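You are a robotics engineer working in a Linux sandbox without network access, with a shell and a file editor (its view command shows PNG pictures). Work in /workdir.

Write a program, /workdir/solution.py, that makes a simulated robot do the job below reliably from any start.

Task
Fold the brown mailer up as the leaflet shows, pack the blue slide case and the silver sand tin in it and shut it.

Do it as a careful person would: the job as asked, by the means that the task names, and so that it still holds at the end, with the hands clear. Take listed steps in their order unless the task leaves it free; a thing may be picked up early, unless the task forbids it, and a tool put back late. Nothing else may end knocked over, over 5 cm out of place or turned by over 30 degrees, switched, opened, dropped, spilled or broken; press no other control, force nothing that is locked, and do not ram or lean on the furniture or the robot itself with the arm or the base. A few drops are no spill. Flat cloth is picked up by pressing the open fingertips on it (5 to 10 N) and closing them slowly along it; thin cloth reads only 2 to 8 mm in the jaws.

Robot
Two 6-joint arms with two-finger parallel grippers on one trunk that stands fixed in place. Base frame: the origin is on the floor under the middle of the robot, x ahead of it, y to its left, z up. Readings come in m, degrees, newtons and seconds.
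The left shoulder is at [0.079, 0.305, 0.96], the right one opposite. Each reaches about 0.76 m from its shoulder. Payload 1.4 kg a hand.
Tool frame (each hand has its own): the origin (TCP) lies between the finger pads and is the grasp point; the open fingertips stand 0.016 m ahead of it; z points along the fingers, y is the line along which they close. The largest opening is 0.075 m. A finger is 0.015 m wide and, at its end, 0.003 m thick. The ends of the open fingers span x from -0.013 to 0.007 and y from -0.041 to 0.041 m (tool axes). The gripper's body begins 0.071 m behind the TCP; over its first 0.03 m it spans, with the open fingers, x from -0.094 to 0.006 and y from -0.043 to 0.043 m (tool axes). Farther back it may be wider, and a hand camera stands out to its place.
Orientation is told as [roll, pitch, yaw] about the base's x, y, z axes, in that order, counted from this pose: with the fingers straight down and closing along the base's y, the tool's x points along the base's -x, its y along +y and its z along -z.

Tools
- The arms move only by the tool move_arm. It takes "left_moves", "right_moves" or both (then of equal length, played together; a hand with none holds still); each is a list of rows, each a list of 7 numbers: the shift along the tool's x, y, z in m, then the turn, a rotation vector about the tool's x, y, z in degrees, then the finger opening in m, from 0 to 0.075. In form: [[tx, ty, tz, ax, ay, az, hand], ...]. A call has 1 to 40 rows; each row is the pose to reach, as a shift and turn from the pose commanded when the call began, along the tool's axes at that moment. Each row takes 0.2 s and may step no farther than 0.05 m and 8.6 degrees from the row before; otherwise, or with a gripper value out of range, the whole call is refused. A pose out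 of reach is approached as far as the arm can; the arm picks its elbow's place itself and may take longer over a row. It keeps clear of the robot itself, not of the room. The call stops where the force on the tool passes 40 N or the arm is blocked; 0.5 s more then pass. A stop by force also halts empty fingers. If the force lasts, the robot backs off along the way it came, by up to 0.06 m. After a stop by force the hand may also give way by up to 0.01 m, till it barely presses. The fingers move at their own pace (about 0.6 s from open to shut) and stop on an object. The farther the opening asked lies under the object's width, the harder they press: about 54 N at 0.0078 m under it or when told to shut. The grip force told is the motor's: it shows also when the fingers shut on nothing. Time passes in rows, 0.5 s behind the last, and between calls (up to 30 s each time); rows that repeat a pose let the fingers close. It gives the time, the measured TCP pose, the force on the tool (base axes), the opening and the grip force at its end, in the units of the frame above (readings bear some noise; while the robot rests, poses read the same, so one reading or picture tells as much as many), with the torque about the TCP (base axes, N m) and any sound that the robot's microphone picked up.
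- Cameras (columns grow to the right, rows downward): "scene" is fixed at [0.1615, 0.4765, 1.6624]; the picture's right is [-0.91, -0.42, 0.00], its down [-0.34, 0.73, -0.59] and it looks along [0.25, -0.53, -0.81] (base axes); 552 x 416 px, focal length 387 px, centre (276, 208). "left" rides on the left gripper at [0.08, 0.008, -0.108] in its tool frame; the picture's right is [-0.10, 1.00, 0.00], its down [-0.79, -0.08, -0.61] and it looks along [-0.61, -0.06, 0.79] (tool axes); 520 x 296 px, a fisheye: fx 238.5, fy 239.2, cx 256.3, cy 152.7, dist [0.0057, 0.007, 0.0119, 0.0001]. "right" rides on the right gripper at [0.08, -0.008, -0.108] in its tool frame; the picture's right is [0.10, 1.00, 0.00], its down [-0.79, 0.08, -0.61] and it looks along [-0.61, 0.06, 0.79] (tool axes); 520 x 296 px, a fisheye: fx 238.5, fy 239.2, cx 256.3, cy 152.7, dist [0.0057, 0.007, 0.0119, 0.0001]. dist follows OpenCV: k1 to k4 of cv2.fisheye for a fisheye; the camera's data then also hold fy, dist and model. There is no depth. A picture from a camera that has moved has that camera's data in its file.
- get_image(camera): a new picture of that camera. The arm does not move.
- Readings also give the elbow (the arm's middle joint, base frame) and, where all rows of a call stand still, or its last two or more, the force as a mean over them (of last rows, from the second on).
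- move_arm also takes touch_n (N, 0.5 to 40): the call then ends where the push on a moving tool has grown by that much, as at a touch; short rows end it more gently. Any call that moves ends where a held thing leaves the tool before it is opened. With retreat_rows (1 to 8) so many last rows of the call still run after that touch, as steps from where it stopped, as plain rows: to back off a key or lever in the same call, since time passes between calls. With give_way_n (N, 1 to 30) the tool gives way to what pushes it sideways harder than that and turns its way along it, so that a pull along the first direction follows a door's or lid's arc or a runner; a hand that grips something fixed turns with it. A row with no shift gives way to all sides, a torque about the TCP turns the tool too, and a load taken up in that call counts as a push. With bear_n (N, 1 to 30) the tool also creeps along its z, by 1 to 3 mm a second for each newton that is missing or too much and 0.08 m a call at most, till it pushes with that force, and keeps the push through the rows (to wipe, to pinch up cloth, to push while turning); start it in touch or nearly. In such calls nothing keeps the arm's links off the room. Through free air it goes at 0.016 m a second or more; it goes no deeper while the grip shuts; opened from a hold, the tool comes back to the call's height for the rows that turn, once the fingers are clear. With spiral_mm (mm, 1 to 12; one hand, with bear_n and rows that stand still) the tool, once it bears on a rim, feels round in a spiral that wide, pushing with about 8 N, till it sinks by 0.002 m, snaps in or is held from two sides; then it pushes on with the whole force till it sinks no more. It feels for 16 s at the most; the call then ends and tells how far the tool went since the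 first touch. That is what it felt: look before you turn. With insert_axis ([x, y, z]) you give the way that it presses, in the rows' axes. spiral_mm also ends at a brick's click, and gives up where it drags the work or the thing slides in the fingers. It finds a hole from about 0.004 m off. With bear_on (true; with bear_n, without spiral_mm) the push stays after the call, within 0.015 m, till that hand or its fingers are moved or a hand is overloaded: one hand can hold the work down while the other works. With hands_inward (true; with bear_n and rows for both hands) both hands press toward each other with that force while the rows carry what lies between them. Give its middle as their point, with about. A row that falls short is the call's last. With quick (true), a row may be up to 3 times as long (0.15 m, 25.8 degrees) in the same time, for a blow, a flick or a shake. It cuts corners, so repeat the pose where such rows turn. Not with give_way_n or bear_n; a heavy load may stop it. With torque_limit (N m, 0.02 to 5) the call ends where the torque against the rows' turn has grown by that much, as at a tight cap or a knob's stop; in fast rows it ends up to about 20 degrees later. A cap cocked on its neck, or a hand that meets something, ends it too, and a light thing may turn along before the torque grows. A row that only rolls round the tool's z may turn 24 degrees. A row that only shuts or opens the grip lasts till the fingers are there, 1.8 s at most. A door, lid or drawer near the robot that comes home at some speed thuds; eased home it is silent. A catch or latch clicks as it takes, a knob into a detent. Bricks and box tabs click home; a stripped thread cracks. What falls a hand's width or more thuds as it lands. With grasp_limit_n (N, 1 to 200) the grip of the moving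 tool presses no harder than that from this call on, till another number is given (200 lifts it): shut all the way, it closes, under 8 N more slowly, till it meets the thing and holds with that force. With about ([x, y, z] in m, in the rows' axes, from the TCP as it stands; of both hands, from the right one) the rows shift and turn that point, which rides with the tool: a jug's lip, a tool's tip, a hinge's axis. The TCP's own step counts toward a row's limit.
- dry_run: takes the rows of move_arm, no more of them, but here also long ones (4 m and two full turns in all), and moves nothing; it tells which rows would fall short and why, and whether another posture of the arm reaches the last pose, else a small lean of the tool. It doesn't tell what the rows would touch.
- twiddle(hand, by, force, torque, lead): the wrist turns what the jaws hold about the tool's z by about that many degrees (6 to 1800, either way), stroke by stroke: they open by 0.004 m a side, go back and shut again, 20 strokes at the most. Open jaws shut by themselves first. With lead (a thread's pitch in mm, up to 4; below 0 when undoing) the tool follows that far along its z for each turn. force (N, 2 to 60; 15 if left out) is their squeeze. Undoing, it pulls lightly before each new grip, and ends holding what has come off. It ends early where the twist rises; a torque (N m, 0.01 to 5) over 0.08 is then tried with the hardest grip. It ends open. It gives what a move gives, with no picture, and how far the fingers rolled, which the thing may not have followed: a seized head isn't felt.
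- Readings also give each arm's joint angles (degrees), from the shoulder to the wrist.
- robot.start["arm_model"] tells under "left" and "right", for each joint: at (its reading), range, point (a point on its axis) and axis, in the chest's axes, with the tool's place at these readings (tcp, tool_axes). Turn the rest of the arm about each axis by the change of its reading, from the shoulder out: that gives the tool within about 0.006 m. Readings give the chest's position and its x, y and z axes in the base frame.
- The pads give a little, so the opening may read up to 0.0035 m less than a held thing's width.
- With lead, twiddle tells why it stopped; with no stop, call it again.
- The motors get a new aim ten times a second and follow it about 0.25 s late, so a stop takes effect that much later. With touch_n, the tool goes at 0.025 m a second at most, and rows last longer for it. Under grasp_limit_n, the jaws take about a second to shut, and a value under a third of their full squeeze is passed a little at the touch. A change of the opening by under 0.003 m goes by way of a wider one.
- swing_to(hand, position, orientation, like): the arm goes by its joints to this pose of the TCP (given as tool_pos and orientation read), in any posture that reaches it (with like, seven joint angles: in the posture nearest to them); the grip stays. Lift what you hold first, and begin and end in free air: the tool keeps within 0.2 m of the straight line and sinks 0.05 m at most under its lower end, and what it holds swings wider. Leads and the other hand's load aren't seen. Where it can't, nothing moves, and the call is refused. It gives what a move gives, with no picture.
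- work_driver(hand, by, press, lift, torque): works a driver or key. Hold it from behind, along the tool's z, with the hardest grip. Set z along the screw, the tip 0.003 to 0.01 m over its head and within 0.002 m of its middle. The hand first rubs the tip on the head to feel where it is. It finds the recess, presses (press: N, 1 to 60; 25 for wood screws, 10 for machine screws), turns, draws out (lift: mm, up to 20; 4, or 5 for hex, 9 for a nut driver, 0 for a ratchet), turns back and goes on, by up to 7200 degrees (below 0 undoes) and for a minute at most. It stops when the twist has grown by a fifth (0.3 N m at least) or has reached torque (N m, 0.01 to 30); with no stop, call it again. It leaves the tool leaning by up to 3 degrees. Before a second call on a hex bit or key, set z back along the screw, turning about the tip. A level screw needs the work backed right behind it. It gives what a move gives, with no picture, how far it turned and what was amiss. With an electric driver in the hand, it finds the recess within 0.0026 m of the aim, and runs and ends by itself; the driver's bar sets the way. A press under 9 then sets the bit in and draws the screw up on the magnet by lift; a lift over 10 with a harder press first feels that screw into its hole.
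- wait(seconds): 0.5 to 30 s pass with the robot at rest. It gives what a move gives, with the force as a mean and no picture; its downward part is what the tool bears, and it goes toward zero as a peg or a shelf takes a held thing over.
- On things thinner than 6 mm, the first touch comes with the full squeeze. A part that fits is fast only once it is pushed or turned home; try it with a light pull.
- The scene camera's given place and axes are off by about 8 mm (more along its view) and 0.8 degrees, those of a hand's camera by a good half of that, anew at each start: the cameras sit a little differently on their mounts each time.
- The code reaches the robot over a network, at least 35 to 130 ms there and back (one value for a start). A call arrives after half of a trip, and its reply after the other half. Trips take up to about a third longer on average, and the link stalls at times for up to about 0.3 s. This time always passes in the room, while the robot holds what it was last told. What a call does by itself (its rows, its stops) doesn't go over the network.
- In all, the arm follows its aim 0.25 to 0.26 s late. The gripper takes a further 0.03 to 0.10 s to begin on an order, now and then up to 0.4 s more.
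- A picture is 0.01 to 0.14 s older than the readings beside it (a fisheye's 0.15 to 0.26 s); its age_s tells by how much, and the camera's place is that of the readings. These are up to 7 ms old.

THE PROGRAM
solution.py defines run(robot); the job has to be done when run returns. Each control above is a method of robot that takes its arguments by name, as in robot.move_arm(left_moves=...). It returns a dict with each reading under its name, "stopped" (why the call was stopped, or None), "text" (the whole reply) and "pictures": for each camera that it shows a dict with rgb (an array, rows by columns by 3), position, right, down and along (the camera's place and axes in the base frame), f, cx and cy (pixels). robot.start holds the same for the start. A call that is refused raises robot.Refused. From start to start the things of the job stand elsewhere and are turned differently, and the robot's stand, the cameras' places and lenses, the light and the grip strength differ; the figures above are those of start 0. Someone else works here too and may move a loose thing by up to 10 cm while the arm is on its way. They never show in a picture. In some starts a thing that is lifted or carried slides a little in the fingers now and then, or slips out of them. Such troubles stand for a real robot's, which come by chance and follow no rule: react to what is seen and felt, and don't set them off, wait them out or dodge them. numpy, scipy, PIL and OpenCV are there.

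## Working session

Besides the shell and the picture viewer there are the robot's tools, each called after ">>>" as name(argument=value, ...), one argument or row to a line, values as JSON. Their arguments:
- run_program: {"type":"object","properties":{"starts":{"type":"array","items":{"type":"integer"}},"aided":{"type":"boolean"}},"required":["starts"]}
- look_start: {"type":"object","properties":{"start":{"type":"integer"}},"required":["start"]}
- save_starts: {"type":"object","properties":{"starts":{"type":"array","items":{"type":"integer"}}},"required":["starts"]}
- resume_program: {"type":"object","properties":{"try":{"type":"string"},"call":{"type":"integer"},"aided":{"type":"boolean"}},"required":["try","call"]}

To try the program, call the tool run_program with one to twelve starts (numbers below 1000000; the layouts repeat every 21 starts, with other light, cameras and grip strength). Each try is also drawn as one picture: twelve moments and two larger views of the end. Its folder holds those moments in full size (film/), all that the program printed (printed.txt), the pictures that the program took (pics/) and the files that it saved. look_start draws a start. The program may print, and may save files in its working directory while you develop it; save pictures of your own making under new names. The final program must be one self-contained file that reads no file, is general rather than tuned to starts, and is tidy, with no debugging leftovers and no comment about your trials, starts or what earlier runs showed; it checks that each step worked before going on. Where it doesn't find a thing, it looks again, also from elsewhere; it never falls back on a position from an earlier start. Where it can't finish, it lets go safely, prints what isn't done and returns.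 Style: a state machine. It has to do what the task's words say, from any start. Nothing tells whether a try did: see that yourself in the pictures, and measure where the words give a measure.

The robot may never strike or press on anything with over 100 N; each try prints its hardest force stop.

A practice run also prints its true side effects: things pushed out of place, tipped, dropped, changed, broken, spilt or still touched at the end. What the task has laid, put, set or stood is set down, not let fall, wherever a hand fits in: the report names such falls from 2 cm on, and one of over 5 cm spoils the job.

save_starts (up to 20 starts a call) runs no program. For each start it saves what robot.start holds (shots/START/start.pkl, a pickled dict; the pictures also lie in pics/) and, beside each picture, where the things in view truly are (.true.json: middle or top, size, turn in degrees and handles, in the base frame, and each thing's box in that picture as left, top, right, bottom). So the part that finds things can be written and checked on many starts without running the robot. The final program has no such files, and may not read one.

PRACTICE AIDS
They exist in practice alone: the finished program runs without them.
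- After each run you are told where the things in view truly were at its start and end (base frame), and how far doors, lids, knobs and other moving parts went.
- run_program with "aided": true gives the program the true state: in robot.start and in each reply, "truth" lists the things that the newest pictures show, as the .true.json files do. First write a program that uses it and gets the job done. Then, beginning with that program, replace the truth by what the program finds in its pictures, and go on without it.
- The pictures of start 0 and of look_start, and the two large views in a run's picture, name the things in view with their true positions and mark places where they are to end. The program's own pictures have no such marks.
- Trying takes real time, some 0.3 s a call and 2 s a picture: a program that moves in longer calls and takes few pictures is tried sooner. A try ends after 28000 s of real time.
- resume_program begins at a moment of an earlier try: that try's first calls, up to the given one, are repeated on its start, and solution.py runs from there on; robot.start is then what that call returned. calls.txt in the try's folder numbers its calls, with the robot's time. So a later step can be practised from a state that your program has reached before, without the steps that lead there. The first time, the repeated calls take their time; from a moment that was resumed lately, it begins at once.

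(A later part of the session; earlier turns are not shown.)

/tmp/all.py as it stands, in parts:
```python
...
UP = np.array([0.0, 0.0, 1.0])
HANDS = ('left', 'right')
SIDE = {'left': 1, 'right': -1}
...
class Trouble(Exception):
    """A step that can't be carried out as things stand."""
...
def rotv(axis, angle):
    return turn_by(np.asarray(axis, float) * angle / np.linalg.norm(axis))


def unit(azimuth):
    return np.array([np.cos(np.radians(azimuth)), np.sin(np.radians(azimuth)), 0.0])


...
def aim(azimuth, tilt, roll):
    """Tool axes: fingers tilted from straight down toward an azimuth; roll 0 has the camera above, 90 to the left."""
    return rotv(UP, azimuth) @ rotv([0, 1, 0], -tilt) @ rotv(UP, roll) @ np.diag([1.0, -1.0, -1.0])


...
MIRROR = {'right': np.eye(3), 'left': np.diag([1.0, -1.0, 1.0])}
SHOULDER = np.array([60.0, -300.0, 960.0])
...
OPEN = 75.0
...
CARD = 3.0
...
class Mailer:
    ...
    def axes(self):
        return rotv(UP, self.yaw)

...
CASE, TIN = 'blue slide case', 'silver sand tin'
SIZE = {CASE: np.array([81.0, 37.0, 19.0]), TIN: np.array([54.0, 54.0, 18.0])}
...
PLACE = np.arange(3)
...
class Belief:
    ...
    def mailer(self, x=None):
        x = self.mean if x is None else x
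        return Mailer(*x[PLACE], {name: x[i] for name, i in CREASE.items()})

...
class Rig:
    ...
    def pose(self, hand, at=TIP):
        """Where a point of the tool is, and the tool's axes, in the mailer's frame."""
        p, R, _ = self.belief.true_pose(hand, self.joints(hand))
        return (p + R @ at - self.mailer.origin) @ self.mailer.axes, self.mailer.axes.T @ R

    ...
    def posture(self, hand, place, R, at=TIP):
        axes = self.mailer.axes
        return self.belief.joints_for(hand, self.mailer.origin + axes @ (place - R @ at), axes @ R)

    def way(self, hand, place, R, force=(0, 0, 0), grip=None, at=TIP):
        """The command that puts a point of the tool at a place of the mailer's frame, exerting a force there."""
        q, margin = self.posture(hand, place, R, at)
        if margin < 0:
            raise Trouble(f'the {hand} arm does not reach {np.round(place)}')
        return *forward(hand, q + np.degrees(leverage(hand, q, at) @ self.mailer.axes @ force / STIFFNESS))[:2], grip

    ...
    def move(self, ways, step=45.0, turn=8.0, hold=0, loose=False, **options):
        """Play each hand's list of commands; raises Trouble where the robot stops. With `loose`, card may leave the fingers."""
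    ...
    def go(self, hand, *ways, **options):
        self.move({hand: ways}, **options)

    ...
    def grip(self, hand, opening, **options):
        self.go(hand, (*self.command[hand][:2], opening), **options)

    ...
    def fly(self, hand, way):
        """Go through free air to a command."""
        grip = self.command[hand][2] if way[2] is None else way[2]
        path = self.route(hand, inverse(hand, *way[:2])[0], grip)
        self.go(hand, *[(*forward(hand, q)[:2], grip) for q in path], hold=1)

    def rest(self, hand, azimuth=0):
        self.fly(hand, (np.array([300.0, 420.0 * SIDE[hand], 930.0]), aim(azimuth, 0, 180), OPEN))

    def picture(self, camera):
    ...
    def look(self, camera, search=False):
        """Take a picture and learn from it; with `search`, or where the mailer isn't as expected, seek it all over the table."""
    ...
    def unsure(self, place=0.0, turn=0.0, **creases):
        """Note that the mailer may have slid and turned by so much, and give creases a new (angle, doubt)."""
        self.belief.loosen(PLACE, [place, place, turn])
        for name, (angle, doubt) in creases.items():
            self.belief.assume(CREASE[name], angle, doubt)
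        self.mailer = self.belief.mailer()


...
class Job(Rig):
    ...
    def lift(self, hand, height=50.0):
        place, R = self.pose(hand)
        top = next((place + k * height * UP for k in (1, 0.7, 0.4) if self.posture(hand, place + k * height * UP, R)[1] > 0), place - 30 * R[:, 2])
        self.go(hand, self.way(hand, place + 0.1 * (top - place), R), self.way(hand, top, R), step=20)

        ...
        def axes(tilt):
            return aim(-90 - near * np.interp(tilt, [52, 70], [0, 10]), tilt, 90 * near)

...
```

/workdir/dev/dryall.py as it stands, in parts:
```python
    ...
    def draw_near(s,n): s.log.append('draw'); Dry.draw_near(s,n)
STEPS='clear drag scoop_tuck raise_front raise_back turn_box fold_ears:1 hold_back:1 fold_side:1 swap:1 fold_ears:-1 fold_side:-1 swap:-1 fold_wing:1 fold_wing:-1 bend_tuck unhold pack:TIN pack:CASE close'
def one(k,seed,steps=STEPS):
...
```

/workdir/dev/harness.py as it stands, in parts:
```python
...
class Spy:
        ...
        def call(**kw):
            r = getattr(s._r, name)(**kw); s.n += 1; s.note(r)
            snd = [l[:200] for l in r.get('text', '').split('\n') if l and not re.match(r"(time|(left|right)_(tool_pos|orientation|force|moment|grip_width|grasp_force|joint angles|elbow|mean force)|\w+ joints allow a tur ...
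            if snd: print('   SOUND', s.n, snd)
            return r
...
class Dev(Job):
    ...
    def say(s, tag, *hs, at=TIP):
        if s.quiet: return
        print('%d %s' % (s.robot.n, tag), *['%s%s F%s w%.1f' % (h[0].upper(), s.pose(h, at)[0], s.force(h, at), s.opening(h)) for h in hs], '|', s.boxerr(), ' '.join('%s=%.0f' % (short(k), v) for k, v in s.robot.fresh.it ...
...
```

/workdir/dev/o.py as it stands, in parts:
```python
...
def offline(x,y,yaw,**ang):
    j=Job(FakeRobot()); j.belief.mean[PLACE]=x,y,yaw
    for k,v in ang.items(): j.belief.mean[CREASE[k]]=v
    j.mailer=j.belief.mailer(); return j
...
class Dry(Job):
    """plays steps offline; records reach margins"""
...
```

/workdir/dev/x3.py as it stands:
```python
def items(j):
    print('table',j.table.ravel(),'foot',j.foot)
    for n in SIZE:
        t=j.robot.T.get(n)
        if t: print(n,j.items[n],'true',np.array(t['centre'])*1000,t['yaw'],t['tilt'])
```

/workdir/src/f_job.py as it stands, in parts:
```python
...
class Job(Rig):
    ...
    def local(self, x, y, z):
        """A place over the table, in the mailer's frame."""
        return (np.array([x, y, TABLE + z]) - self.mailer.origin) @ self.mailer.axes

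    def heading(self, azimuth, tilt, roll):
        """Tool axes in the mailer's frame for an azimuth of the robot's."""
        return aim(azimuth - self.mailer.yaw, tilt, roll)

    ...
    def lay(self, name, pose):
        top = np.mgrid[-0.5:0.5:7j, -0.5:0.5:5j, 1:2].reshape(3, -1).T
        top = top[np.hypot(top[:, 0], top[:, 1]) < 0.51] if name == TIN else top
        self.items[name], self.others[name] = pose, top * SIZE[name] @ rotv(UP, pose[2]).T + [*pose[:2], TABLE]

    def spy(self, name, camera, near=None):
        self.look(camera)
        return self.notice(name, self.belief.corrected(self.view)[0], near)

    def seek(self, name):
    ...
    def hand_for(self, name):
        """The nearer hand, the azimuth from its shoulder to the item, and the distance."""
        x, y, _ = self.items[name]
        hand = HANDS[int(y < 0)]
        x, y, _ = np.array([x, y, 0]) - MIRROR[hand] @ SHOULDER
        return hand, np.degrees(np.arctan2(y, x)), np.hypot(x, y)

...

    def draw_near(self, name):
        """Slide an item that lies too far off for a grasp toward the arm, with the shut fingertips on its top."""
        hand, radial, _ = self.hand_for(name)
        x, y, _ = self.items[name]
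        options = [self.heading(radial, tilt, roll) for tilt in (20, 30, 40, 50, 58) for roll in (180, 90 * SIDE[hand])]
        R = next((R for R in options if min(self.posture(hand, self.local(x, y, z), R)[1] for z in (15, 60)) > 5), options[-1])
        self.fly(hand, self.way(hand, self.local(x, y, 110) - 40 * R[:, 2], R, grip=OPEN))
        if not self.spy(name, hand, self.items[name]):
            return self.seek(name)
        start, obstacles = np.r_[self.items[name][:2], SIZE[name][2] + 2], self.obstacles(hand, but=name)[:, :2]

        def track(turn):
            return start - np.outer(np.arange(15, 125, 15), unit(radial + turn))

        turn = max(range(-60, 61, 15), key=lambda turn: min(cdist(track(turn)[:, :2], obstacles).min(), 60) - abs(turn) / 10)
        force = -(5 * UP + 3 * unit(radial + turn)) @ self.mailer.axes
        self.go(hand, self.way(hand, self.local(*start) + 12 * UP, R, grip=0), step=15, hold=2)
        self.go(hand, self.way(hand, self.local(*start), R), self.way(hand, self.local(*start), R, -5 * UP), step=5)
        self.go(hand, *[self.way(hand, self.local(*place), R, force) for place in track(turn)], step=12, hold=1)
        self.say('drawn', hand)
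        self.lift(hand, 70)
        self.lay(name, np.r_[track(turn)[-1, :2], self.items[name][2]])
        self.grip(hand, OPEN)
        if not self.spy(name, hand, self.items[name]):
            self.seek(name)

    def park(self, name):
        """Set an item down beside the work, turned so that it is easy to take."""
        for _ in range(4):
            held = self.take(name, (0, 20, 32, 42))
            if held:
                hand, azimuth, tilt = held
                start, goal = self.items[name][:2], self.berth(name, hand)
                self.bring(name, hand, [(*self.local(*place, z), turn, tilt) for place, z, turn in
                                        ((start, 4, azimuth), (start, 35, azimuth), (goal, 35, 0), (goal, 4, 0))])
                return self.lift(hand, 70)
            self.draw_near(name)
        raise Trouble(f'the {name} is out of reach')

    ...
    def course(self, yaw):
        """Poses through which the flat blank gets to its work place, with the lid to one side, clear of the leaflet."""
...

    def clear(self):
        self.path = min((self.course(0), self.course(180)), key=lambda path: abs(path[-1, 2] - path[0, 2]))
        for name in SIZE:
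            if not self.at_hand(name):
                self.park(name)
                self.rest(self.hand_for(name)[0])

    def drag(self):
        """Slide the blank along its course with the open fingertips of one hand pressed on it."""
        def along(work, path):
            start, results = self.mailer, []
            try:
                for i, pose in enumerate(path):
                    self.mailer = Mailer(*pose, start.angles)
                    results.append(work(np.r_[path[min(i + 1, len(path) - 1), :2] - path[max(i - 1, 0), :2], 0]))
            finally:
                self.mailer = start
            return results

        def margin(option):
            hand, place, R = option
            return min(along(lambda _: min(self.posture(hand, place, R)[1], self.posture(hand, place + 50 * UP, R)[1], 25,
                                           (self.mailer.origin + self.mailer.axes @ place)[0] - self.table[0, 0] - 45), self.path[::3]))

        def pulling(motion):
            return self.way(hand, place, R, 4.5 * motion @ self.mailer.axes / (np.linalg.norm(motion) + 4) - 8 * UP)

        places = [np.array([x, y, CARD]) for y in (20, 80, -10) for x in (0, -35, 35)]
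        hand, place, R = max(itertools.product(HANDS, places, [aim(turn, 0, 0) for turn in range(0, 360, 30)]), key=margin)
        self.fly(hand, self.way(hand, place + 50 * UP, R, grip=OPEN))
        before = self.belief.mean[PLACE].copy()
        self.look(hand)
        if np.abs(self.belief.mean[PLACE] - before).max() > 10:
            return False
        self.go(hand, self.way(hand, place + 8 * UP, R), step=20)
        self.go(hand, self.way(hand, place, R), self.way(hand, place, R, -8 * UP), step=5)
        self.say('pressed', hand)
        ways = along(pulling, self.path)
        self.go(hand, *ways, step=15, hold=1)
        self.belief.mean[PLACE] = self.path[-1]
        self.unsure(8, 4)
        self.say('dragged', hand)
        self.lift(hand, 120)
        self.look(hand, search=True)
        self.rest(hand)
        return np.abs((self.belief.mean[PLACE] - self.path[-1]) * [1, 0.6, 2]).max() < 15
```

View /workdir/pics/a.png

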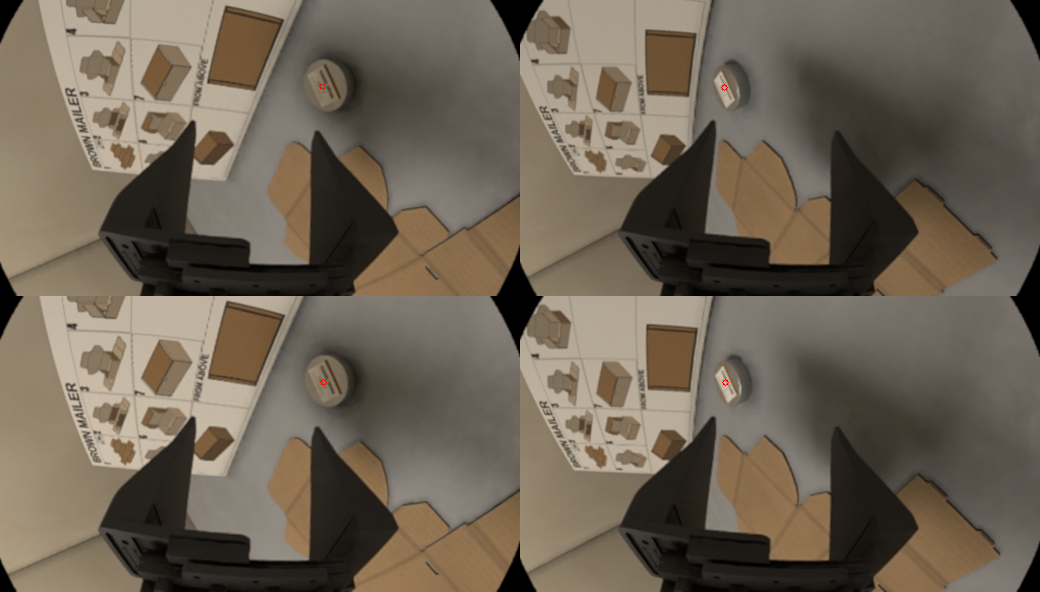

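```bash
cd /workdir; cat > /tmp/c.py <<'E'
exec(open('/workdir/dev/o.py').read())
j=offline(0,0,0)
for roll in (180,90,135):
  print(roll,[(t,max([r for r in range(400,850,4) if j.posture('right',np.array([60+r,-300,5.]),aim(0,t,roll))[1]>3] or [0])) for t in (0,20,32,42,47,50,55,60)])
E
python3 /tmp/c.py
```

```text
180 [(0, 484), (20, 576), (32, 628), (42, 668), (47, 688), (50, 700), (55, 716), (60, 728)]
90 [(0, 528), (20, 616), (32, 664), (42, 700), (47, 716), (50, 724), (55, 736), (60, 744)]
135 [(0, 496), (20, 588), (32, 640), (42, 680), (47, 696), (50, 708), (55, 720), (60, 732)]
```

```bash
cd /workdir; python3 - <<'E'
p='/workdir/src/f_job.py'; s=open(p).read()
a=s.index("        hand, radial, _ = self.hand_for(name)\n        x, y, _ = self.items[name]\n        options"); b=s.index("        def track(turn)")
s=s[:a]+"""        hand, radial, _ = self.hand_for(name)

        def top(short):
            return np.r_[self.items[name][:2], SIZE[name][2] + 1] - short * unit(radial)

        for tilt, short in ((20, 0), (30, 0), (40, 0), (47, 3), (51, 8), (53, 15)):
            R = self.heading(radial, tilt, 180)
            if self.posture(hand, self.local(*top(short)), R)[1] > 4:
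                break
        self.fly(hand, self.way(hand, self.local(*top(40)) + 110 * UP, R, grip=OPEN))
        if not self.spy(name, hand, self.items[name]):
            return self.seek(name)
        start, obstacles = top(short), self.obstacles(hand, but=name)[:, :2]

"""+s[b:]
s=s.replace("(0, 20, 32, 42))","(0, 20, 32, 40))")
open(p,'w').write(s)
E
python3 dev/dryall.py '[8]' '[0,1,2,3]' 'clear drag'; ./mk "clear @items drag scoop_tuck raise_front raise_back turn_box" 048/survey dev/x3.py
```

```text
8 0 [440. -50.   0.] b- draw b(l,109,0) s- draw s(r,14,32) |
8 108 [440. -50.   0.] b- draw b(l,-70,20) s- draw s(r,14,32) |
8 208 [440. -50.   0.] b- draw b(l,-70,0) s- draw s(r,14,32) |
8 308 [440. -50.   0.] b- draw b(l,109,0) s- draw | clear FAIL the right arm does not reach [173. 242.  31.]
/workdir/runs/048_start8/ck_survey.pkl call 27
```

>>> resume_program(
  try="048_start8",
  call=27,
  aided=true,
)

```text
start 8: the program ran to its end; ended at 171 s after 54 calls; force stops 0; side effects: none; picture: runs/049_start8/film.png
truly, at the start (base frame, m): brown mailer middle [0.459, 0.057, 0.741], turned -83.0 degrees; blue slide case middle [0.689, 0.284, 0.749], turned 109.0 degrees; brown mailer inside top [0.463, 0.058, 0.743], turned -83.0 degrees; silver sand tin middle [0.735, -0.081, 0.749], turned 153.0 degrees; brown mailer right inner wall middle [0.48, -0.131, 0.741], turned to 0.0 degrees (shut 90.0, open 0.0); brown mailer left inner wall middle [0.437, 0.245, 0.741], turned to 0.0 degrees (shut 90.0, open 0.0); brown mailer right front ear middle [0.388, -0.06, 0.741], turned to -0.0 degrees (shut 90.0, open 0.0); brown mailer right wall top middle [0.477, -0.097, 0.741], turned to 0.0 degrees (shut 90.0, open 0.0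); brown mailer left wall top middle [0.441, 0.211, 0.741], turned to 0.0 degrees (shut 90.0, open 0.0)
truly, at the end (base frame, m): brown mailer middle [0.459, 0.057, 0.741], turned -83.0 degrees; blue slide case middle [0.439, 0.397, 0.749], turned -2.0 degrees; brown mailer inside top [0.463, 0.058, 0.743], turned -83.0 degrees; silver sand tin middle [0.734, -0.081, 0.749], turned 153.0 degrees; brown mailer right inner wall middle [0.48, -0.131, 0.741], turned to 0.0 degrees (shut 90.0, open 0.0); brown mailer right back ear middle [0.555, -0.041, 0.741], turned to 0.0 degrees (shut 90.0, open 0.0); brown mailer right wall top middle [0.477, -0.097, 0.741], turned to 0.0 degrees (shut 90.0, open 0.0); brown mailer right lid wing middle [0.639, -0.023, 0.741], turned to 0.0 degrees (shut 90.0, open 0.0); brown mailer right outer wall middle [0.473, -0.062, 0.741], turned to -0.0 degrees (shut 90.0, open 0.0); brown mailer back wall middle [0.544, 0.067, 0.741], turned to -0.0 degrees (shut 90.0, open 0.0); brown mailer right front ear middle [0.388, -0.06, 0.741], turned to -0.0 degrees (shut 90.0, open 0.0); brown mailer lid middle [0.627, 0.077, 0.741], turned to -0.0 degrees (shut 90.0, open 0.0); brown mailer tuck flap middle [0.707, 0.086, 0.741], turned to -0.0 degrees (shut 90.0, open 0.0); brown mailer left inner wall middle [0.437, 0.245, 0.741], turned to 0.0 degrees (shut 90.0, open 0.0); brown mailer front wall middle [0.374, 0.048, 0.741], turned to 0.0 degrees (shut 90.0, open 0.0); brown mailer left wall top middle [0.441, 0.211, 0.741], turned to 0.0 degrees (shut 90.0, open 0.0)
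truly, parts that move: brown mailer right inner wall turns from 90 (shut) to 0 (open) degrees: 0 at the start, 0 to 0 on the way, 0 at the end; brown mailer left inner wall turns from 90 (shut) to 0 (open) degrees: 0 at the start, 0 to 0 on the way, 0 at the end; brown mailer right front ear turns from 90 (shut) to 0 (open) degrees: -0 at the start, -0 to -0 on the way, -0 at the end; brown mailer right wall top turns from 90 (shut) to 0 (open) degrees: 0 at the start, 0 to 0 on the way, 0 at the end; brown mailer left wall top turns from 90 (shut) to 0 (open) degrees: 0 at the start, 0 to 0 on the way, 0 at the end; brown mailer left front ear turns from 90 (shut) to 0 (open) degrees: -0 at the start, -0 to -0 on the way, -0 at the end; brown mailer left outer wall turns from 90 (shut) to 0 (open) degrees: -0 at the start, -0 to -0 on the way, -0 at the end; brown mailer left back ear turns from 90 (shut) to 0 (open) degrees: 0 at the start, 0 to 0 on the way, 0 at the end
29 look left 0.93 box err 0 -0 0.0 
32 drawn L[-218.9  136.6   20.4] F[-0.6 -4.1 -4.1] w0.0 | box err 0 -0 0.0 
35 look left 0.95 box err 0 -0 0.0 
37 look left 0.87 box err 1 -1 0.1 
39 look left 0.80 box err 1 -1 0.0 
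42 took L[-216.5  139.2    3.1] F[ 0.2  0.  -0.8] w36.4 | box err 1 -1 0.0 
43 carried L[-340.5   20.1   21.1] F[-0.2 -0.2 -1.7] w36.4 | box err 1 -1 0.0 
46 down L[-340.9   19.6    2.9] F[-0.2 -0.2 -2.5] w36.4 | box err 1 -1 0.0 
51 look right 0.99 box err 0 -1 0.0 
54 drawn R[226.4 130.5   2.7] F[ 1.3 -4.6  0.2] w0.0 | box err 0 -1 0.0 
57 look right 0.91 box err 0 -1 0.0 
59 look right 1.00 box err 0 -1 0.0 
62 drawn R[225.2 130.3   2.1] F[ 1.3 -5.4  1. ] w0.2 | box err 0 -1 0.0 
65 look right 0.92 box err 0 -1 0.0 
67 look right 0.85 box err 0 -1 0.0 
70 drawn R[224.3 129.1   2.4] F[ 1.3 -4.1 -0.4] w0.0 | box err 0 -1 0.0 
73 look right 0.92 box err 0 -1 0.0 
75 look right 1.00 box err 0 -1 0.0 
78 drawn R[228.  127.5   2.3] F[ 1.  -2.7 -2. ] w0.1 | box err 0 -1 0.0 
81 look right 0.90 box err 0 -1 0.0 
call 81 Traceback (most recent call last):
  File "solution.py", line 1654, in dev_run
    f, *args = name.split(':'); getattr(j, f)(*[eval(a) for a in args]); name = name.replace(':', '').replace("'", '')
                                ~~~~~~~~~~~~~^^^^^^^^^^^^^^^^^^^^^^^^^^
  File "solution.py", line 1156, in clear
    self.park(name)
    ~~~~~~~~~^^^^^^
  File "solution.py", line 1118, in park
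    raise Trouble(f'the {name} is out of reach')
<run_path>.Trouble: the silver sand tin is out of reach
```

```bash
cd /workdir; cat > dev/x4.py <<'E'
def test(self):
    name=TIN; hand, radial, _ = self.hand_for(name)
    def top(short): return np.r_[self.items[name][:2], SIZE[name][2] + 1] - short * unit(radial)
    R = self.heading(radial, 53, 180)
    self.fly(hand, self.way(hand, self.local(*top(40)) + 110 * UP, R, grip=OPEN)); self.spy(name,hand,self.items[name]); print(self.items[name], self.local(*top(0)))
    s=top(8); print(self.posture(hand,self.local(*s),R))
    self.go(hand, self.way(hand, self.local(*s) + 12 * UP, R, grip=0), step=15, hold=2); self.say('above',hand)
    self.go(hand, self.way(hand, self.local(*s), R), step=5); self.say('on',hand)
    self.go(hand, self.way(hand, self.local(*s), R, -5 * UP), step=5); self.say('press',hand); self.picture(hand); self.picture('scene')
    for d,f in ((0,1.5),(0,3),(8,3),(16,3),(30,3)):
        self.go(hand, self.way(hand, self.local(*s-d*unit(radial)), R, -(5*UP+f*unit(radial))@self.mailer.axes), step=5); self.say('pull',hand); print(self.robot.T[name]['centre'],self.robot.T[name]['tilt'])
E
./mk "@test" 048/survey dev/x4.py
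```

```text
/workdir/runs/048_start8/ck_survey.pkl call 27
```

>>> resume_program(
  try="048_start8",
  call=27,
  aided=true,
)

```text
start 8: the program ran to its end; ended at 83 s after 12 calls; force stops 1, the hardest at 40 N; side effects: none; picture: runs/050_start8/film.png
truly, at the start (base frame, m): brown mailer middle [0.459, 0.057, 0.741], turned -83.0 degrees; blue slide case middle [0.689, 0.284, 0.749], turned 109.0 degrees; brown mailer inside top [0.463, 0.058, 0.743], turned -83.0 degrees; silver sand tin middle [0.735, -0.081, 0.749], turned 153.0 degrees; brown mailer right inner wall middle [0.48, -0.131, 0.741], turned to 0.0 degrees (shut 90.0, open 0.0); brown mailer left inner wall middle [0.437, 0.245, 0.741], turned to 0.0 degrees (shut 90.0, open 0.0); brown mailer right front ear middle [0.388, -0.06, 0.741], turned to -0.0 degrees (shut 90.0, open 0.0); brown mailer right wall top middle [0.477, -0.097, 0.741], turned to 0.0 degrees (shut 90.0, open 0.0); brown mailer left wall top middle [0.441, 0.211, 0.741], turned to 0.0 degrees (shut 90.0, open 0.0)
truly, at the end (base frame, m): brown mailer middle [0.459, 0.057, 0.741], turned -83.0 degrees; blue slide case middle [0.689, 0.284, 0.749], turned 109.0 degrees; brown mailer inside top [0.463, 0.058, 0.743], turned -83.0 degrees; silver sand tin middle [0.735, -0.081, 0.749], turned 153.0 degrees; brown mailer right lid wing middle [0.639, -0.023, 0.741], turned to 0.0 degrees (shut 90.0, open 0.0); brown mailer right back ear middle [0.555, -0.041, 0.741], turned to 0.0 degrees (shut 90.0, open 0.0); brown mailer tuck flap middle [0.707, 0.086, 0.741], turned to -0.0 degrees (shut 90.0, open 0.0); brown mailer lid middle [0.627, 0.077, 0.741], turned to -0.0 degrees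 (shut 90.0, open 0.0); brown mailer right inner wall middle [0.48, -0.131, 0.741], turned to 0.0 degrees (shut 90.0, open 0.0); brown mailer right wall top middle [0.477, -0.097, 0.741], turned to 0.0 degrees (shut 90.0, open 0.0); brown mailer back wall middle [0.544, 0.067, 0.741], turned to -0.0 degrees (shut 90.0, open 0.0); brown mailer right outer wall middle [0.473, -0.062, 0.741], turned to -0.0 degrees (shut 90.0, open 0.0); leaflet middle [0.914, 0.043, 0.873], turned -91.0 degrees; brown mailer left lid wing middle [0.616, 0.176, 0.741], turned to 0.0 degrees (shut 90.0, open 0.0); brown mailer left inner wall middle [0.437, 0.245, 0.741], turned to 0.0 degrees (shut 90.0, open 0.0); brown mailer right front ear middle [0.388, -0.06, 0.741], turned to -0.0 degrees (shut 90.0, open 0.0)
truly, parts that move: brown mailer right inner wall turns from 90 (shut) to 0 (open) degrees: 0 at the start, 0 to 0 on the way, 0 at the end; brown mailer left inner wall turns from 90 (shut) to 0 (open) degrees: 0 at the start, 0 to 0 on the way, 0 at the end; brown mailer right front ear turns from 90 (shut) to 0 (open) degrees: -0 at the start, -0 to -0 on the way, -0 at the end; brown mailer right wall top turns from 90 (shut) to 0 (open) degrees: 0 at the start, 0 to 0 on the way, 0 at the end; brown mailer left wall top turns from 90 (shut) to 0 (open) degrees: 0 at the start, 0 to 0 on the way, 0 at the end; brown mailer left front ear turns from 90 (shut) to 0 (open) degrees: -0 at the start, -0 to -0 on the way, -0 at the end; brown mailer left outer wall turns from 90 (shut) to 0 (open) degrees: -0 at the start, -0 to -0 on the way, -0 at the end; brown mailer left back ear turns from 90 (shut) to 0 (open) degrees: 0 at the start, 0 to 0 on the way, 0 at the end
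29 look right 0.99 box err -0 0 0.0 
[742. -78. 156.] [170.3 261.3  19. ]
(array([19.3, 80. , 36.1, 10. , 93.7,  4.6]), np.float64(12.248317350482466))
30 above R[171.1 254.4  33.4] F[ 0.1  0.4 -1.2] w0.0 | box err -0 0 0.0 
31 on R[171.3 255.1  23.3] F[-0.   1.3 -2.2] w0.0 | box err -0 0 0.0 
32 press R[170.2 255.8  20.1] F[ 0.5 -2.5 -3.7] w0.0 | box err -0 0 0.0 
35 pull R[170.9 254.4  19.2] F[ 0.7 -3.2 -4.4] w0.0 | box err -0 0 0.0 
[0.735, -0.081, 0.749] 0
36 pull R[171.  252.   17.7] F[ 0.7 -2.8 -5.3] w0.0 | box err -0 0 0.0 
[0.735, -0.081, 0.749] 0
37 pull R[172.7 245.7  18.5] F[ 0.8 -3.7 -4.5] w0.0 | box err -0 0 0.0 
[0.735, -0.081, 0.749] 0
38 pull R[174.6 238.1  18.3] F[ 0.9 -4.4 -4. ] w0.0 | box err -0 0 0.0 
[0.735, -0.081, 0.749] 0
   SOUND 39 ['stops so far: 1, the hardest at 40 N', 'stopped in row 3 (right hand): the force on the tool passed its limit at 40 N (the readings are from after the stop); the commanded pose is now the measured one']
call 39 ay(hand, self.local(*s-d*unit(radial)), R, -(5*UP+f*unit(radial))@self.mailer.axes), step=5); self.say('pull',hand); print(self.robot.T[name]['centre'],self.robot.T[name]['tilt'])
    ~~~~~~~^^^^^^^^^^^^^^^^^^^^^^^^^^^^^^^^^^^^^^^^^^^^^^^^^^^^^^^^^^^^^^^^^^^^^^^^^^^^^^^^^^^^^^^^^^^^^^^^^^^^^^^^^
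  File "solution.py", line 793, in go
    self.move({hand: ways}, **options)
    ~~~~~~~~~^^^^^^^^^^^^^^^^^^^^^^^^^
  File "solution.py", line 790, in move
    raise Trouble(f'the robot stopped: {why}')
<run_path>.Trouble: the robot stopped: stopped in row 3 (right hand): the force on the tool passed its limit at 40 N (the readings are from after the stop); the commanded pose is now the measured one
```

```bash
cd /workdir; python3 - <<'E'
p='/workdir/src/f_job.py'; s=open(p).read()
a=s.index("    def draw_near(self, name)"); b=s.index("    def park(self, name)")
s=s[:a]+'''    def draw_near(self, name):
        """Slide an item that lies too far off for a grasp toward the arm: the tin nipped at its near side, the case pressed on top."""
        hand, radial, _ = self.hand_for(name)
        press = 5.0 * (name == CASE)

        def spot(height, short):
            return np.r_[self.items[name][:2], height] - short * unit(radial)

        for tilt, height, short in ((20, 20, 0), (30, 20, 0), (40, 20, 0), (45, 20, 10)) if press else ((46, 7, 0), (48, 9, 5), (50, 11, 10), (52, 12, 17)):
            R = self.heading(radial, tilt, 180)
            if self.posture(hand, self.local(*spot(height, short)), R)[1] > 4:
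                break
        self.fly(hand, self.way(hand, self.local(*spot(125, 55)), R, grip=OPEN))
        if not self.spy(name, hand, self.items[name]):
            return self.seek(name)
        start, obstacles = spot(height, short), self.obstacles(hand, but=name)[:, :2]

        def track(turn):
            return start - np.outer(np.arange(15, 125, 15), unit(radial + turn))

        turn = max(range(-60, 61, 15), key=lambda turn: min(cdist(track(turn)[:, :2], obstacles).min(), 60) - abs(turn) / 10)
        force = -(press * UP + (0.5 + 0.5 * press) * unit(radial + turn)) @ self.mailer.axes
        self.go(hand, self.way(hand, self.local(*spot(height + 20, short + 15)), R, grip=0 if press else OPEN), step=15, hold=2)
        self.go(hand, self.way(hand, self.local(*start), R), self.way(hand, self.local(*start), R, -press * UP), step=5)
        self.grip(hand, 0, grasp_limit_n=12, loose=True)
        self.say('nipped', hand)
        self.go(hand, *[self.way(hand, self.local(*place), R, force) for place in track(turn)], step=12, hold=1, loose=True)
        self.say('drawn', hand)
        self.grip(hand, 0 if press else OPEN, grasp_limit_n=200, loose=True)
        self.lift(hand, 70)
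        self.lay(name, np.r_[track(turn)[-1, :2], self.items[name][2]])
        self.grip(hand, OPEN)
        if not self.spy(name, hand, self.items[name]):
            self.seek(name)

'''+s[b:]
open(p,'w').write(s)
E
python3 dev/dryall.py '[8]' '[0,1,2,3]' 'clear drag'; ./mk "clear @items drag scoop_tuck raise_front raise_back turn_box" 048/survey dev/x3.py
```

```text
8 0 [440. -50.   0.] b- draw b(l,109,0) s- draw s(r,14,32) |
8 108 [440. -50.   0.] b- draw b(l,-70,20) s- draw s(r,12,32) |
8 208 [440. -50.   0.] b- draw b(l,-70,0) s- draw s(r,12,32) |
8 308 [440. -50.   0.] b- draw b(l,109,0) s- draw | clear FAIL the right arm does not reach [174. 240.  12.]
/workdir/runs/048_start8/ck_survey.pkl call 27
```

>>> resume_program(
  try="048_start8",
  call=27,
  aided=true,
)

```text
start 8: the program ran to its end; ended at 205 s after 72 calls; force stops 0; side effects: none; picture: runs/051_start8/film.png
truly, at the start (base frame, m): brown mailer middle [0.459, 0.057, 0.741], turned -83.0 degrees; blue slide case middle [0.689, 0.284, 0.749], turned 109.0 degrees; brown mailer inside top [0.463, 0.058, 0.743], turned -83.0 degrees; silver sand tin middle [0.735, -0.081, 0.749], turned 153.0 degrees; brown mailer right inner wall middle [0.48, -0.131, 0.741], turned to 0.0 degrees (shut 90.0, open 0.0); brown mailer left inner wall middle [0.437, 0.245, 0.741], turned to 0.0 degrees (shut 90.0, open 0.0); brown mailer right front ear middle [0.388, -0.06, 0.741], turned to -0.0 degrees (shut 90.0, open 0.0); brown mailer right wall top middle [0.477, -0.097, 0.741], turned to 0.0 degrees (shut 90.0, open 0.0); brown mailer left wall top middle [0.441, 0.211, 0.741], turned to 0.0 degrees (shut 90.0, open 0.0)
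truly, at the end (base frame, m): brown mailer middle [0.462, -0.056, 0.742], turned -64.0 degrees; blue slide case middle [0.439, 0.397, 0.749], turned -1.0 degrees; brown mailer inside top [0.465, -0.054, 0.743], turned -64.0 degrees; brown mailer left wall top middle [0.394, 0.083, 0.742], turned to 0.8 degrees (shut 90.0, open 0.0); brown mailer left outer wall middle [0.409, 0.052, 0.742], turned to -0.0 degrees (shut 90.0, open 0.0); brown mailer left inner wall middle [0.379, 0.114, 0.742], turned to -0.0 degrees (shut 90.0, open 0.0); brown mailer left back ear middle [0.49, 0.078, 0.742], turned to 0.2 degrees (shut 90.0, open 0.0); brown mailer left front ear middle [0.338, 0.005, 0.742], turned to 0.1 degrees (shut 90.0, open 0.0); brown mailer left lid wing middle [0.57, 0.108, 0.742], turned to 0.1 degrees (shut 90.0, open 0.0); brown mailer back wall middle [0.539, -0.019, 0.742], turned to 0.0 degrees (shut 90.0, open 0.0); brown mailer front wall middle [0.385, -0.094, 0.742], turned to 0.1 degrees (shut 90.0, open 0.0); brown mailer lid middle [0.614, 0.018, 0.742], turned to -0.0 degrees (shut 90.0, open 0.0); brown mailer right back ear middle [0.585, -0.117, 0.742], turned to 0.0 degrees (shut 90.0, open 0.0); brown mailer right outer wall middle [0.514, -0.164, 0.742], turned to 0.0 degrees (shut 90.0, open 0.0); brown mailer right front ear middle [0.434, -0.191, 0.742], turned to 0.1 degrees (shut 90.0, open 0.0); brown mailer tuck flap middle [0.686, 0.053, 0.742], turned to 0.0 degrees (shut 90.0, open 0.0)
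truly, parts that move: brown mailer right inner wall turns from 90 (shut) to 0 (open) degrees: 0 at the start, 0 to 0 on the way, -0 at the end; brown mailer left inner wall turns from 90 (shut) to 0 (open) degrees: 0 at the start, 0 to 0 on the way, -0 at the end; brown mailer right front ear turns from 90 (shut) to 0 (open) degrees: -0 at the start, -0 to 0.1 on the way, 0.1 at the end; brown mailer right wall top turns from 90 (shut) to 0 (open) degrees: 0 at the start, 0 to 0 on the way, -0 at the end; brown mailer left wall top turns from 90 (shut) to 0 (open) degrees: 0 at the start, 0 to 0.8 on the way, 0.8 at the end; brown mailer left front ear turns from 90 (shut) to 0 (open) degrees: -0 at the start, -0 to 0.1 on the way, 0.1 at the end; brown mailer left outer wall turns from 90 (shut) to 0 (open) degrees: -0 at the start, -0.1 to 0.1 on the way, -0 at the end; brown mailer left back ear turns from 90 (shut) to 0 (open) degrees: 0 at the start, 0 to 0.2 on the way, 0.2 at the end
 err 0 -0 0.0 
39 look left 0.87 box err 0 -1 0.1 
41 look left 0.65 box err 1 -1 0.1 
44 took L[-215.4  142.9    2.8] F[ 0.3  0.1 -0.5] w36.4 | box err 1 -1 0.1 
45 carried L[-340.6   19.5   20. ] F[-0.2  0.1 -0.5] w36.4 | box err 1 -1 0.1 
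47 down L[-341.4   19.9    3.2] F[-0.1  0.  -1.1] w36.4 | box err 1 -1 0.1 
52 look right 0.99 box err 0 -1 0.1 
55 nipped R[171.3 249.4  11.8] F[-0.2  1.2 -1.1] w53.0 | box err 0 -1 0.1 
56 drawn R[224.1 143.2  10.7] F[ 0.4 -2.2  1.7] w53.0 | box err 0 -1 0.1 
60 look right 0.94 box err 0 -1 0.1 
63 look scene 0.96 box err 0 -1 0.1 
65 look right 0.97 box err 0 -1 0.1 
67 look right 0.92 box err 0 -1 0.1 
70 took R[219.3 152.1   3.4] F[ 0.   0.6 -0.3] w52.8 | box err 0 -1 0.1 
71 carried R[453.1 -78.   19.6] F[ 0.3  1.2 -2.2] w52.8 | box err 0 -1 0.1 
74 down R[454.3 -76.4   1.8] F[ 0.3  1.3 -2.2] w52.8 | box err 0 -1 0.1 
CHECKPOINT clear call 77 t=156
table [ 344. -516.  996.  796.] foot 836.0
blue slide case [440. 400.   0.] true [439. 397. 749.] -1.0 0
silver sand tin [ 440. -400.    0.] true [ 436. -400.  749.] 137.0 0
CHECKPOINT items call 77 t=156
79 look left 0.81 box err -0 -1 0.1 
81 pressed L[-35.  -10.9   3. ] F[ 0.   0.4 -7.8] w75.0 | box err -0 -1 0.1 
82 dragged L[-35.9  -5.6   4.2] F[-1.7 -3.3 -9.8] w74.8 | box err -25 3 64.1 
84 look left 0.11 box err -25 3 64.1 
CHECKPOINT drag call 85 t=179
87 look right 0.05 box err -25 3 64.1 
91 look left 0.13 box err -25 3 64.1 
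96 arc L[ -9.1 166.2  28.2] F[-0.1  0.1 -0.5] w0.0 | box err -25 3 64.1 
   SOUND 97 ['the left forearm leant on something, up to 7 N']
98 look left 0.08 box err -25 3 64.1 tuck=0(+16~8)
   SOUND 99 ['right hand out of reach, approached as far as the arm can: row 7 (row 7: the arm would meet the other arm; short by 0.012 m and 0.0 degrees)']
call 99                                 ~~~~~~~~~~~~~^^^^^^^^^^^^^^^^^^^^^^^^^^
  File "solution.py", line 1277, in scoop_tuck
    self.lift(first)
    ~~~~~~~~~^^^^^^^
  File "solution.py", line 1223, in lift
    self.go(hand, self.way(hand, place + 0.1 * (top - place), R), self.way(hand, top, R), step=20)
    ~~~~~~~^^^^^^^^^^^^^^^^^^^^^^^^^^^^^^^^^^^^^^^^^^^^^^^^^^^^^^^^^^^^^^^^^^^^^^^^^^^^^^^^^^^^^^^
  File "solution.py", line 793, in go
    self.move({hand: ways}, **options)
    ~~~~~~~~~^^^^^^^^^^^^^^^^^^^^^^^^^
  File "solution.py", line 790, in move
    raise Trouble(f'the robot stopped: {why}')
<run_path>.Trouble: the robot stopped: right hand out of reach, approached as far as the arm can
```

```bash
cd /workdir; python3 - <<'E'
p='/workdir/src/f_job.py'; s=open(p).read()
a=s.index("    def drag(self)")
s=s[:a]+'''    def drag(self):
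        """Slide the blank along its course with the shut fingertips of both hands pressed on it."""
        middle = self.path[len(self.path) // 2]

        def track(hand, centre):
            """Where a hand presses at each pose of the course (in the mailer's present frame), and its axes."""
            spot = np.array([*centre, 0]) + 95 * SIDE[hand] * unit(90 - middle[2])
            places = np.array([pose[:2] + (rotv(UP, pose[2]) @ spot)[:2] for pose in self.path])
            x, y = places.mean(0) - (MIRROR[hand] @ SHOULDER)[:2]
            R = self.heading(np.degrees(np.arctan2(y, x)), 30, 180)
            return np.array([self.local(*place, CARD) for place in places]), R, places[:, 0].min() - self.table[0, 0]

        def margin(centre):
            tracks = {hand: track(hand, centre) for hand in HANDS}
            return min(min(20, inset - 15, *[self.posture(hand, place, R)[1] for place in places[::2]]) for hand, (places, R, inset) in tracks.items())

        centre = max(itertools.product((0, -25, 25), (30, 55, 5)), key=margin)
        before = self.belief.mean[PLACE].copy()
        for hand in HANDS:
            places, R, _ = track(hand, centre)
            self.fly(hand, self.way(hand, places[0] + 60 * UP, R, grip=0))
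            if self.look(hand) < 0.45 or np.abs(self.belief.mean[PLACE] - before).max() > 12:
                raise Trouble('the mailer is not where it was')
        down, along = {}, {}
        for hand in HANDS:
            places, R, _ = track(hand, centre)
            motion = np.gradient(places, axis=0)
            down[hand] = [self.way(hand, places[0] + height * UP, R, -force * UP) for height, force in ((34, 0), (8, 0), (4, 0), (0, 0), (0, 2.5), (0, 5))]
            along[hand] = [self.way(hand, place, R, 2.8 * step / (np.linalg.norm(step) + 1) - 5 * UP) for place, step in zip(places, motion)]
        self.move(down, step=30)
        self.say('pressed', *HANDS)
        self.move(along, hold=1)
        self.belief.mean[PLACE] = self.path[-1]
        self.unsure(8, 4)
        self.say('dragged', *HANDS)
        for hand in HANDS:
            self.lift(hand, 110)
        for hand in HANDS:
            self.look(hand, search=hand == 'left')
            self.rest(hand)
'''
open(p,'w').write(s)
E
export OMP_NUM_THREADS=1; (python3 dev/dryall.py 'range(0,10)' '[1,2]' 'clear drag' > /tmp/a.txt 2>&1 & python3 dev/dryall.py 'range(10,20)' '[1,2]' 'clear drag' > /tmp/b.txt 2>&1; wait); cat /tmp/a.txt /tmp/b.txt | grep -v '|$'; ./mk "drag scoop_tuck raise_front raise_back turn_box" 051/clear
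```

```text
/workdir/runs/051_start8/ck_clear.pkl call 77
```

>>> resume_program(
  try="051_start8",
  call=77,
  aided=true,
)

```text
start 8: the program ran to its end; ended at 247 s after 46 calls; force stops 0; side effects: sample mailer front is still touched; picture: runs/052_start8/film.png
truly, at the start (base frame, m): brown mailer middle [0.459, 0.057, 0.741], turned -83.0 degrees; blue slide case middle [0.689, 0.284, 0.749], turned 109.0 degrees; brown mailer inside top [0.463, 0.058, 0.743], turned -83.0 degrees; silver sand tin middle [0.735, -0.081, 0.749], turned 153.0 degrees; brown mailer right inner wall middle [0.48, -0.131, 0.741], turned to 0.0 degrees (shut 90.0, open 0.0); brown mailer left inner wall middle [0.437, 0.245, 0.741], turned to 0.0 degrees (shut 90.0, open 0.0); brown mailer right front ear middle [0.388, -0.06, 0.741], turned to -0.0 degrees (shut 90.0, open 0.0); brown mailer right wall top middle [0.477, -0.097, 0.741], turned to 0.0 degrees (shut 90.0, open 0.0); brown mailer left wall top middle [0.441, 0.211, 0.741], turned to 0.0 degrees (shut 90.0, open 0.0)
truly, at the end (base frame, m): brown mailer middle [0.437, -0.028, 0.741], turned -15.0 degrees; blue slide case middle [0.439, 0.397, 0.749], turned -1.0 degrees; brown mailer inside top [0.438, -0.024, 0.743], turned -15.0 degrees; brown mailer front wall middle [0.43, -0.053, 0.756], turned to 152.1 degrees (shut 90.0, open 0.0); brown mailer left front ear middle [0.329, -0.035, 0.77], turned to -43.2 degrees (shut 90.0, open 0.0); brown mailer back wall middle [0.459, 0.055, 0.742], turned to 0.1 degrees (shut 90.0, open 0.0); brown mailer left outer wall middle [0.321, 0.003, 0.742], turned to 0.8 degrees (shut 90.0, open 0.0); brown mailer left back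 ear middle [0.353, 0.082, 0.742], turned to 0.7 degrees (shut 90.0, open 0.0); brown mailer left wall top middle [0.287, 0.012, 0.742], turned to 0.1 degrees (shut 90.0, open 0.0); brown mailer right front ear middle [0.527, -0.088, 0.77], turned to -43.1 degrees (shut 90.0, open 0.0); brown mailer lid middle [0.48, 0.136, 0.742], turned to -0.1 degrees (shut 90.0, open 0.0); brown mailer right outer wall middle [0.553, -0.058, 0.742], turned to 0.3 degrees (shut 90.0, open 0.0); brown mailer right back ear middle [0.564, 0.026, 0.742], turned to 0.4 degrees (shut 90.0, open 0.0); brown mailer left lid wing middle [0.384, 0.162, 0.742], turned to 0.4 degrees (shut 90.0, open 0.0); brown mailer left inner wall middle [0.254, 0.021, 0.743], turned to 0.0 degrees (shut 90.0, open 0.0); brown mailer right wall top middle [0.587, -0.067, 0.742], turned to -0.1 degrees (shut 90.0, open 0.0)
truly, parts that move: brown mailer right inner wall turns from 90 (shut) to 0 (open) degrees: 0 at the start, 0 to 0 on the way, 0 at the end; brown mailer left inner wall turns from 90 (shut) to 0 (open) degrees: 0 at the start, 0 to 0 on the way, 0 at the end; brown mailer right front ear turns from 90 (shut) to 0 (open) degrees: -0 at the start, -43.1 to 0.3 on the way, -43.1 at the end; brown mailer right wall top turns from 90 (shut) to 0 (open) degrees: 0 at the start, -0.1 to 0 on the way, -0.1 at the end; brown mailer left wall top turns from 90 (shut) to 0 (open) degrees: 0 at the start, 0 to 0.1 on the way, 0.1 at the end; brown mailer left front ear turns from 90 (shut) to 0 (open) degrees: -0 at the start, -43.2 to 0.1 on the way, -43.2 at the end; brown mailer left outer wall turns from 90 (shut) to 0 (open) degrees: -0 at the start, -0 to 0.8 on the way, 0.8 at the end; brown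 mailer left back ear turns from 90 (shut) to 0 (open) degrees: 0 at the start, 0 to 0.7 on the way, 0.7 at the end
79 look left 0.86 box err 0 -1 0.1 
81 look right 0.86 box err 0 -1 0.1 
82 pressed L[-40.3 101.1   4.6] F[ 0.8  0.9 -7.6] w0.0 R[ 87.8 -41.5   3.9] F[-0.4  1.1 -7.2] w0.0 | box err 0 -1 0.1 
83 dragged L[-27.8 104.3   5.3] F[-5.2 -2.  -2.6] w0.0 R[ 84.2 -37.2   3.4] F[ 0.4  0.6 -6.6] w0.0 | box err -0 -22 15.1 
86 look left 0.79 box err 0 -2 1.2 
88 look right 0.97 box err 0 -1 0.9 
CHECKPOINT drag call 89 t=183
91 look right 0.74 box err 1 -0 0.8 
95 look left 0.94 box err 1 0 0.6 
100 arc L[-19.2 259.4  37.3] F[ 0.2 -8.3 -1.6] w0.1 | box err 1 0 0.6 tuck=39
102 look left 0.97 box err -0 1 0.4 tuck=15(+0~4)
CHECKPOINT scoop_tuck call 103 t=209
106 look left 0.81 box err -1 2 0.3 
110 look right 0.74 box err -1 1 0.3 
115 arc R[-32.3 -96.7  42.4] F[-0.1  7.  -3.9] w0.1 | box err -1 -1 0.3 front=42
117 look right 0.79 box err -0 -2 0.6 front=16(-2~3)
121 bend R[-34.4 -15.   23. ] F[  0.1   7.  -10.3] w0.1 | box err -0 -2 0.6 front=149 fe-=-33 fe+=-33
122 left R[-33.9 -12.4  21.4] F[ 0.4  1.7 -7. ] w0.1 | box err -1 -4 0.6 front=152 fe-=-43 fe+=-43
123 look left 0.69 box err -1 -1 -0.0 fe-=-43(+13~6) fe+=-43(+13~10)
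CHECKPOINT raise_front call 123 t=247
call 123 Traceback (most recent call last):
  File "solution.py", line 1659, in dev_run
    f, *args = name.split(':'); getattr(j, f)(*[eval(a) for a in args]); name = name.replace(':', '').replace("'", '')
                                ~~~~~~~~~~~~~^^^^^^^^^^^^^^^^^^^^^^^^^^
  File "solution.py", line 1308, in raise_back
    self.fly(second, self.way(second, (x, 300, 25), axes(52)))
                     ~~~~~~~~^^^^^^^^^^^^^^^^^^^^^^^^^^^^^^^^
  File "solution.py", line 756, in way
    raise Trouble(f'the {hand} arm does not reach {np.round(place)}')
<run_path>.Trouble: the left arm does not reach [-15 300  25]
```

```bash
cd /workdir; cat > /tmp/c.py <<'E'
exec(open('/workdir/dev/o.py').read())
class D3(Dry):
    def fly(s,h,w): s.go(h,w)
    def move(s,ways,step=45.,turn=8.,**k):
        for h in ways:
            for w in ways[h]:
                s.command[h]=(*w[:2],s.command[h][2] if w[2] is None else w[2])
    def posture(s,*a,**k):
        q,m=Dry.posture(s,*a,**k); s.low=min(s.low,(m,)); return q,max(m,0.1)
    def flat_side(s,hand,place,azimuth,*tilts): return max((90,-90),key=lambda roll:min(Dry.posture(s,hand,place,aim(azimuth,t,roll))[1] for t in tilts))
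for X in (340,390,440):
  for Y in (-90,-50,-10):
    o=[]
    for yaw in (-15,-8,0,8,15,22,30):
        j=D3(X,Y,yaw); r=[]
        for st in ('scoop_tuck','raise_front','raise_back'):
            j.low=(99,); getattr(j,st)(); r.append(j.low[0])
        o.append('%d:%d/%d/%d'%(yaw,*r))
    print(X,Y,*o)
E
python3 /tmp/c.py
```

```text
340 -90 -15:37/23/12 -8:38/30/13 0:38/30/12 8:38/30/-3 15:37/30/-26 22:31/20/-52 30:27/9/-73
340 -50 -15:42/22/12 -8:42/30/12 0:42/30/13 8:41/30/-2 15:33/30/-16 22:27/27/-47 30:21/14/-80
340 -10 -15:46/20/10 -8:46/29/13 0:46/31/12 8:39/30/3 15:31/30/-15 22:24/27/-32 30:17/18/-77
390 -90 -15:31/32/12 -8:32/30/13 0:33/30/17 8:34/30/9 15:34/22/-7 22:34/9/-30 30:34/-7/-66
390 -50 -15:36/28/4 -8:37/29/12 0:38/30/13 8:38/30/11 15:38/29/-1 22:37/16/-23 30:31/-1/-53
390 -10 -15:39/23/-5 -8:41/24/12 0:42/26/12 8:42/28/13 15:41/29/0 22:36/22/-13 30:28/2/-46
440 -90 -15:21/26/-46 -8:24/28/12 0:26/30/16 8:28/26/3 15:29/10/-17 22:29/-14/-93 30:29/-110/-213
440 -50 -15:27/21/-73 -8:29/23/11 0:31/25/13 8:32/27/12 15:33/18/-6 22:33/-2/-67 30:33/-97/-195
440 -10 -15:29/16/-106 -8:34/17/1 0:35/19/12 8:36/20/14 15:36/22/2 22:37/4/-47 30:36/-92/-184
```

```bash
cd /workdir; python3 - <<'E'
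p='/workdir/src/f_job.py'; s=open(p).read()
a=s.index("        down, along = {}, {}"); b=s.index("        self.belief.mean[PLACE] = self.path[-1]")
s=s[:a]+'''        down, along, ends = {}, {}, {}
        for hand in HANDS:
            places, R, _ = track(hand, centre)
            forces = [5.5 * step / (np.linalg.norm(step) + 0.5) - 9 * UP for step in np.gradient(places, axis=0)]
            down[hand] = [self.way(hand, places[0] + height * UP, R, -force * UP) for height, force in ((34, 0), (8, 0), (4, 0), (0, 0), (0, 3), (0, 6), (0, 9))]
            along[hand], ends[hand] = [self.way(hand, place, R, force) for place, force in zip(places, forces)], (places[-1], R, forces[-1])
        self.move(down, step=30)
        self.say('pressed', *HANDS)
        self.move(along, hold=1)
        for _ in range(2):
            self.say('lagging', *HANDS)
            ends = {hand: (place, R, force + np.clip(0.2 * (place - self.pose(hand)[0]), -2, 2) * [1, 1, 0]) for hand, (place, R, force) in ends.items()}
            self.move({hand: [self.way(hand, *ends[hand])] for hand in HANDS}, step=5, hold=1)
'''+s[b:]
s=s.replace('''        for hand in HANDS:
            self.look(hand, search=hand == 'left')
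            self.rest(hand)
''','''        for hand in HANDS:
            self.look(hand, search=hand == 'left')

    def lay_out(self):
        for _ in range(5):
            self.path = min((self.course(0), self.course(180)), key=lambda path: abs(path[-1, 2] - path[0, 2]))
            if (np.abs(self.path[-1] - self.path[0]) < [14, 25, 4.5]).all():
                for hand in HANDS:
                    self.rest(hand)
                return
            self.clear()
            self.drag()
        raise Trouble('the mailer does not come to its work place')
''')
s=s.replace('''    def clear(self):
        self.path = min((self.course(0), self.course(180)), key=lambda path: abs(path[-1, 2] - path[0, 2]))
''','''    def clear(self):
''')
open(p,'w').write(s)
p='/workdir/dev/dryall.py'; s=open(p).read()
s=s.replace("STEPS='clear drag ","STEPS='lay_out clear ")
open(p,'w').write(s)
E
./mk "lay_out scoop_tuck raise_front raise_back turn_box fold_ears:1 hold_back:1 fold_side:1" 051/clear
```

```text
/workdir/runs/051_start8/ck_clear.pkl call 77
```

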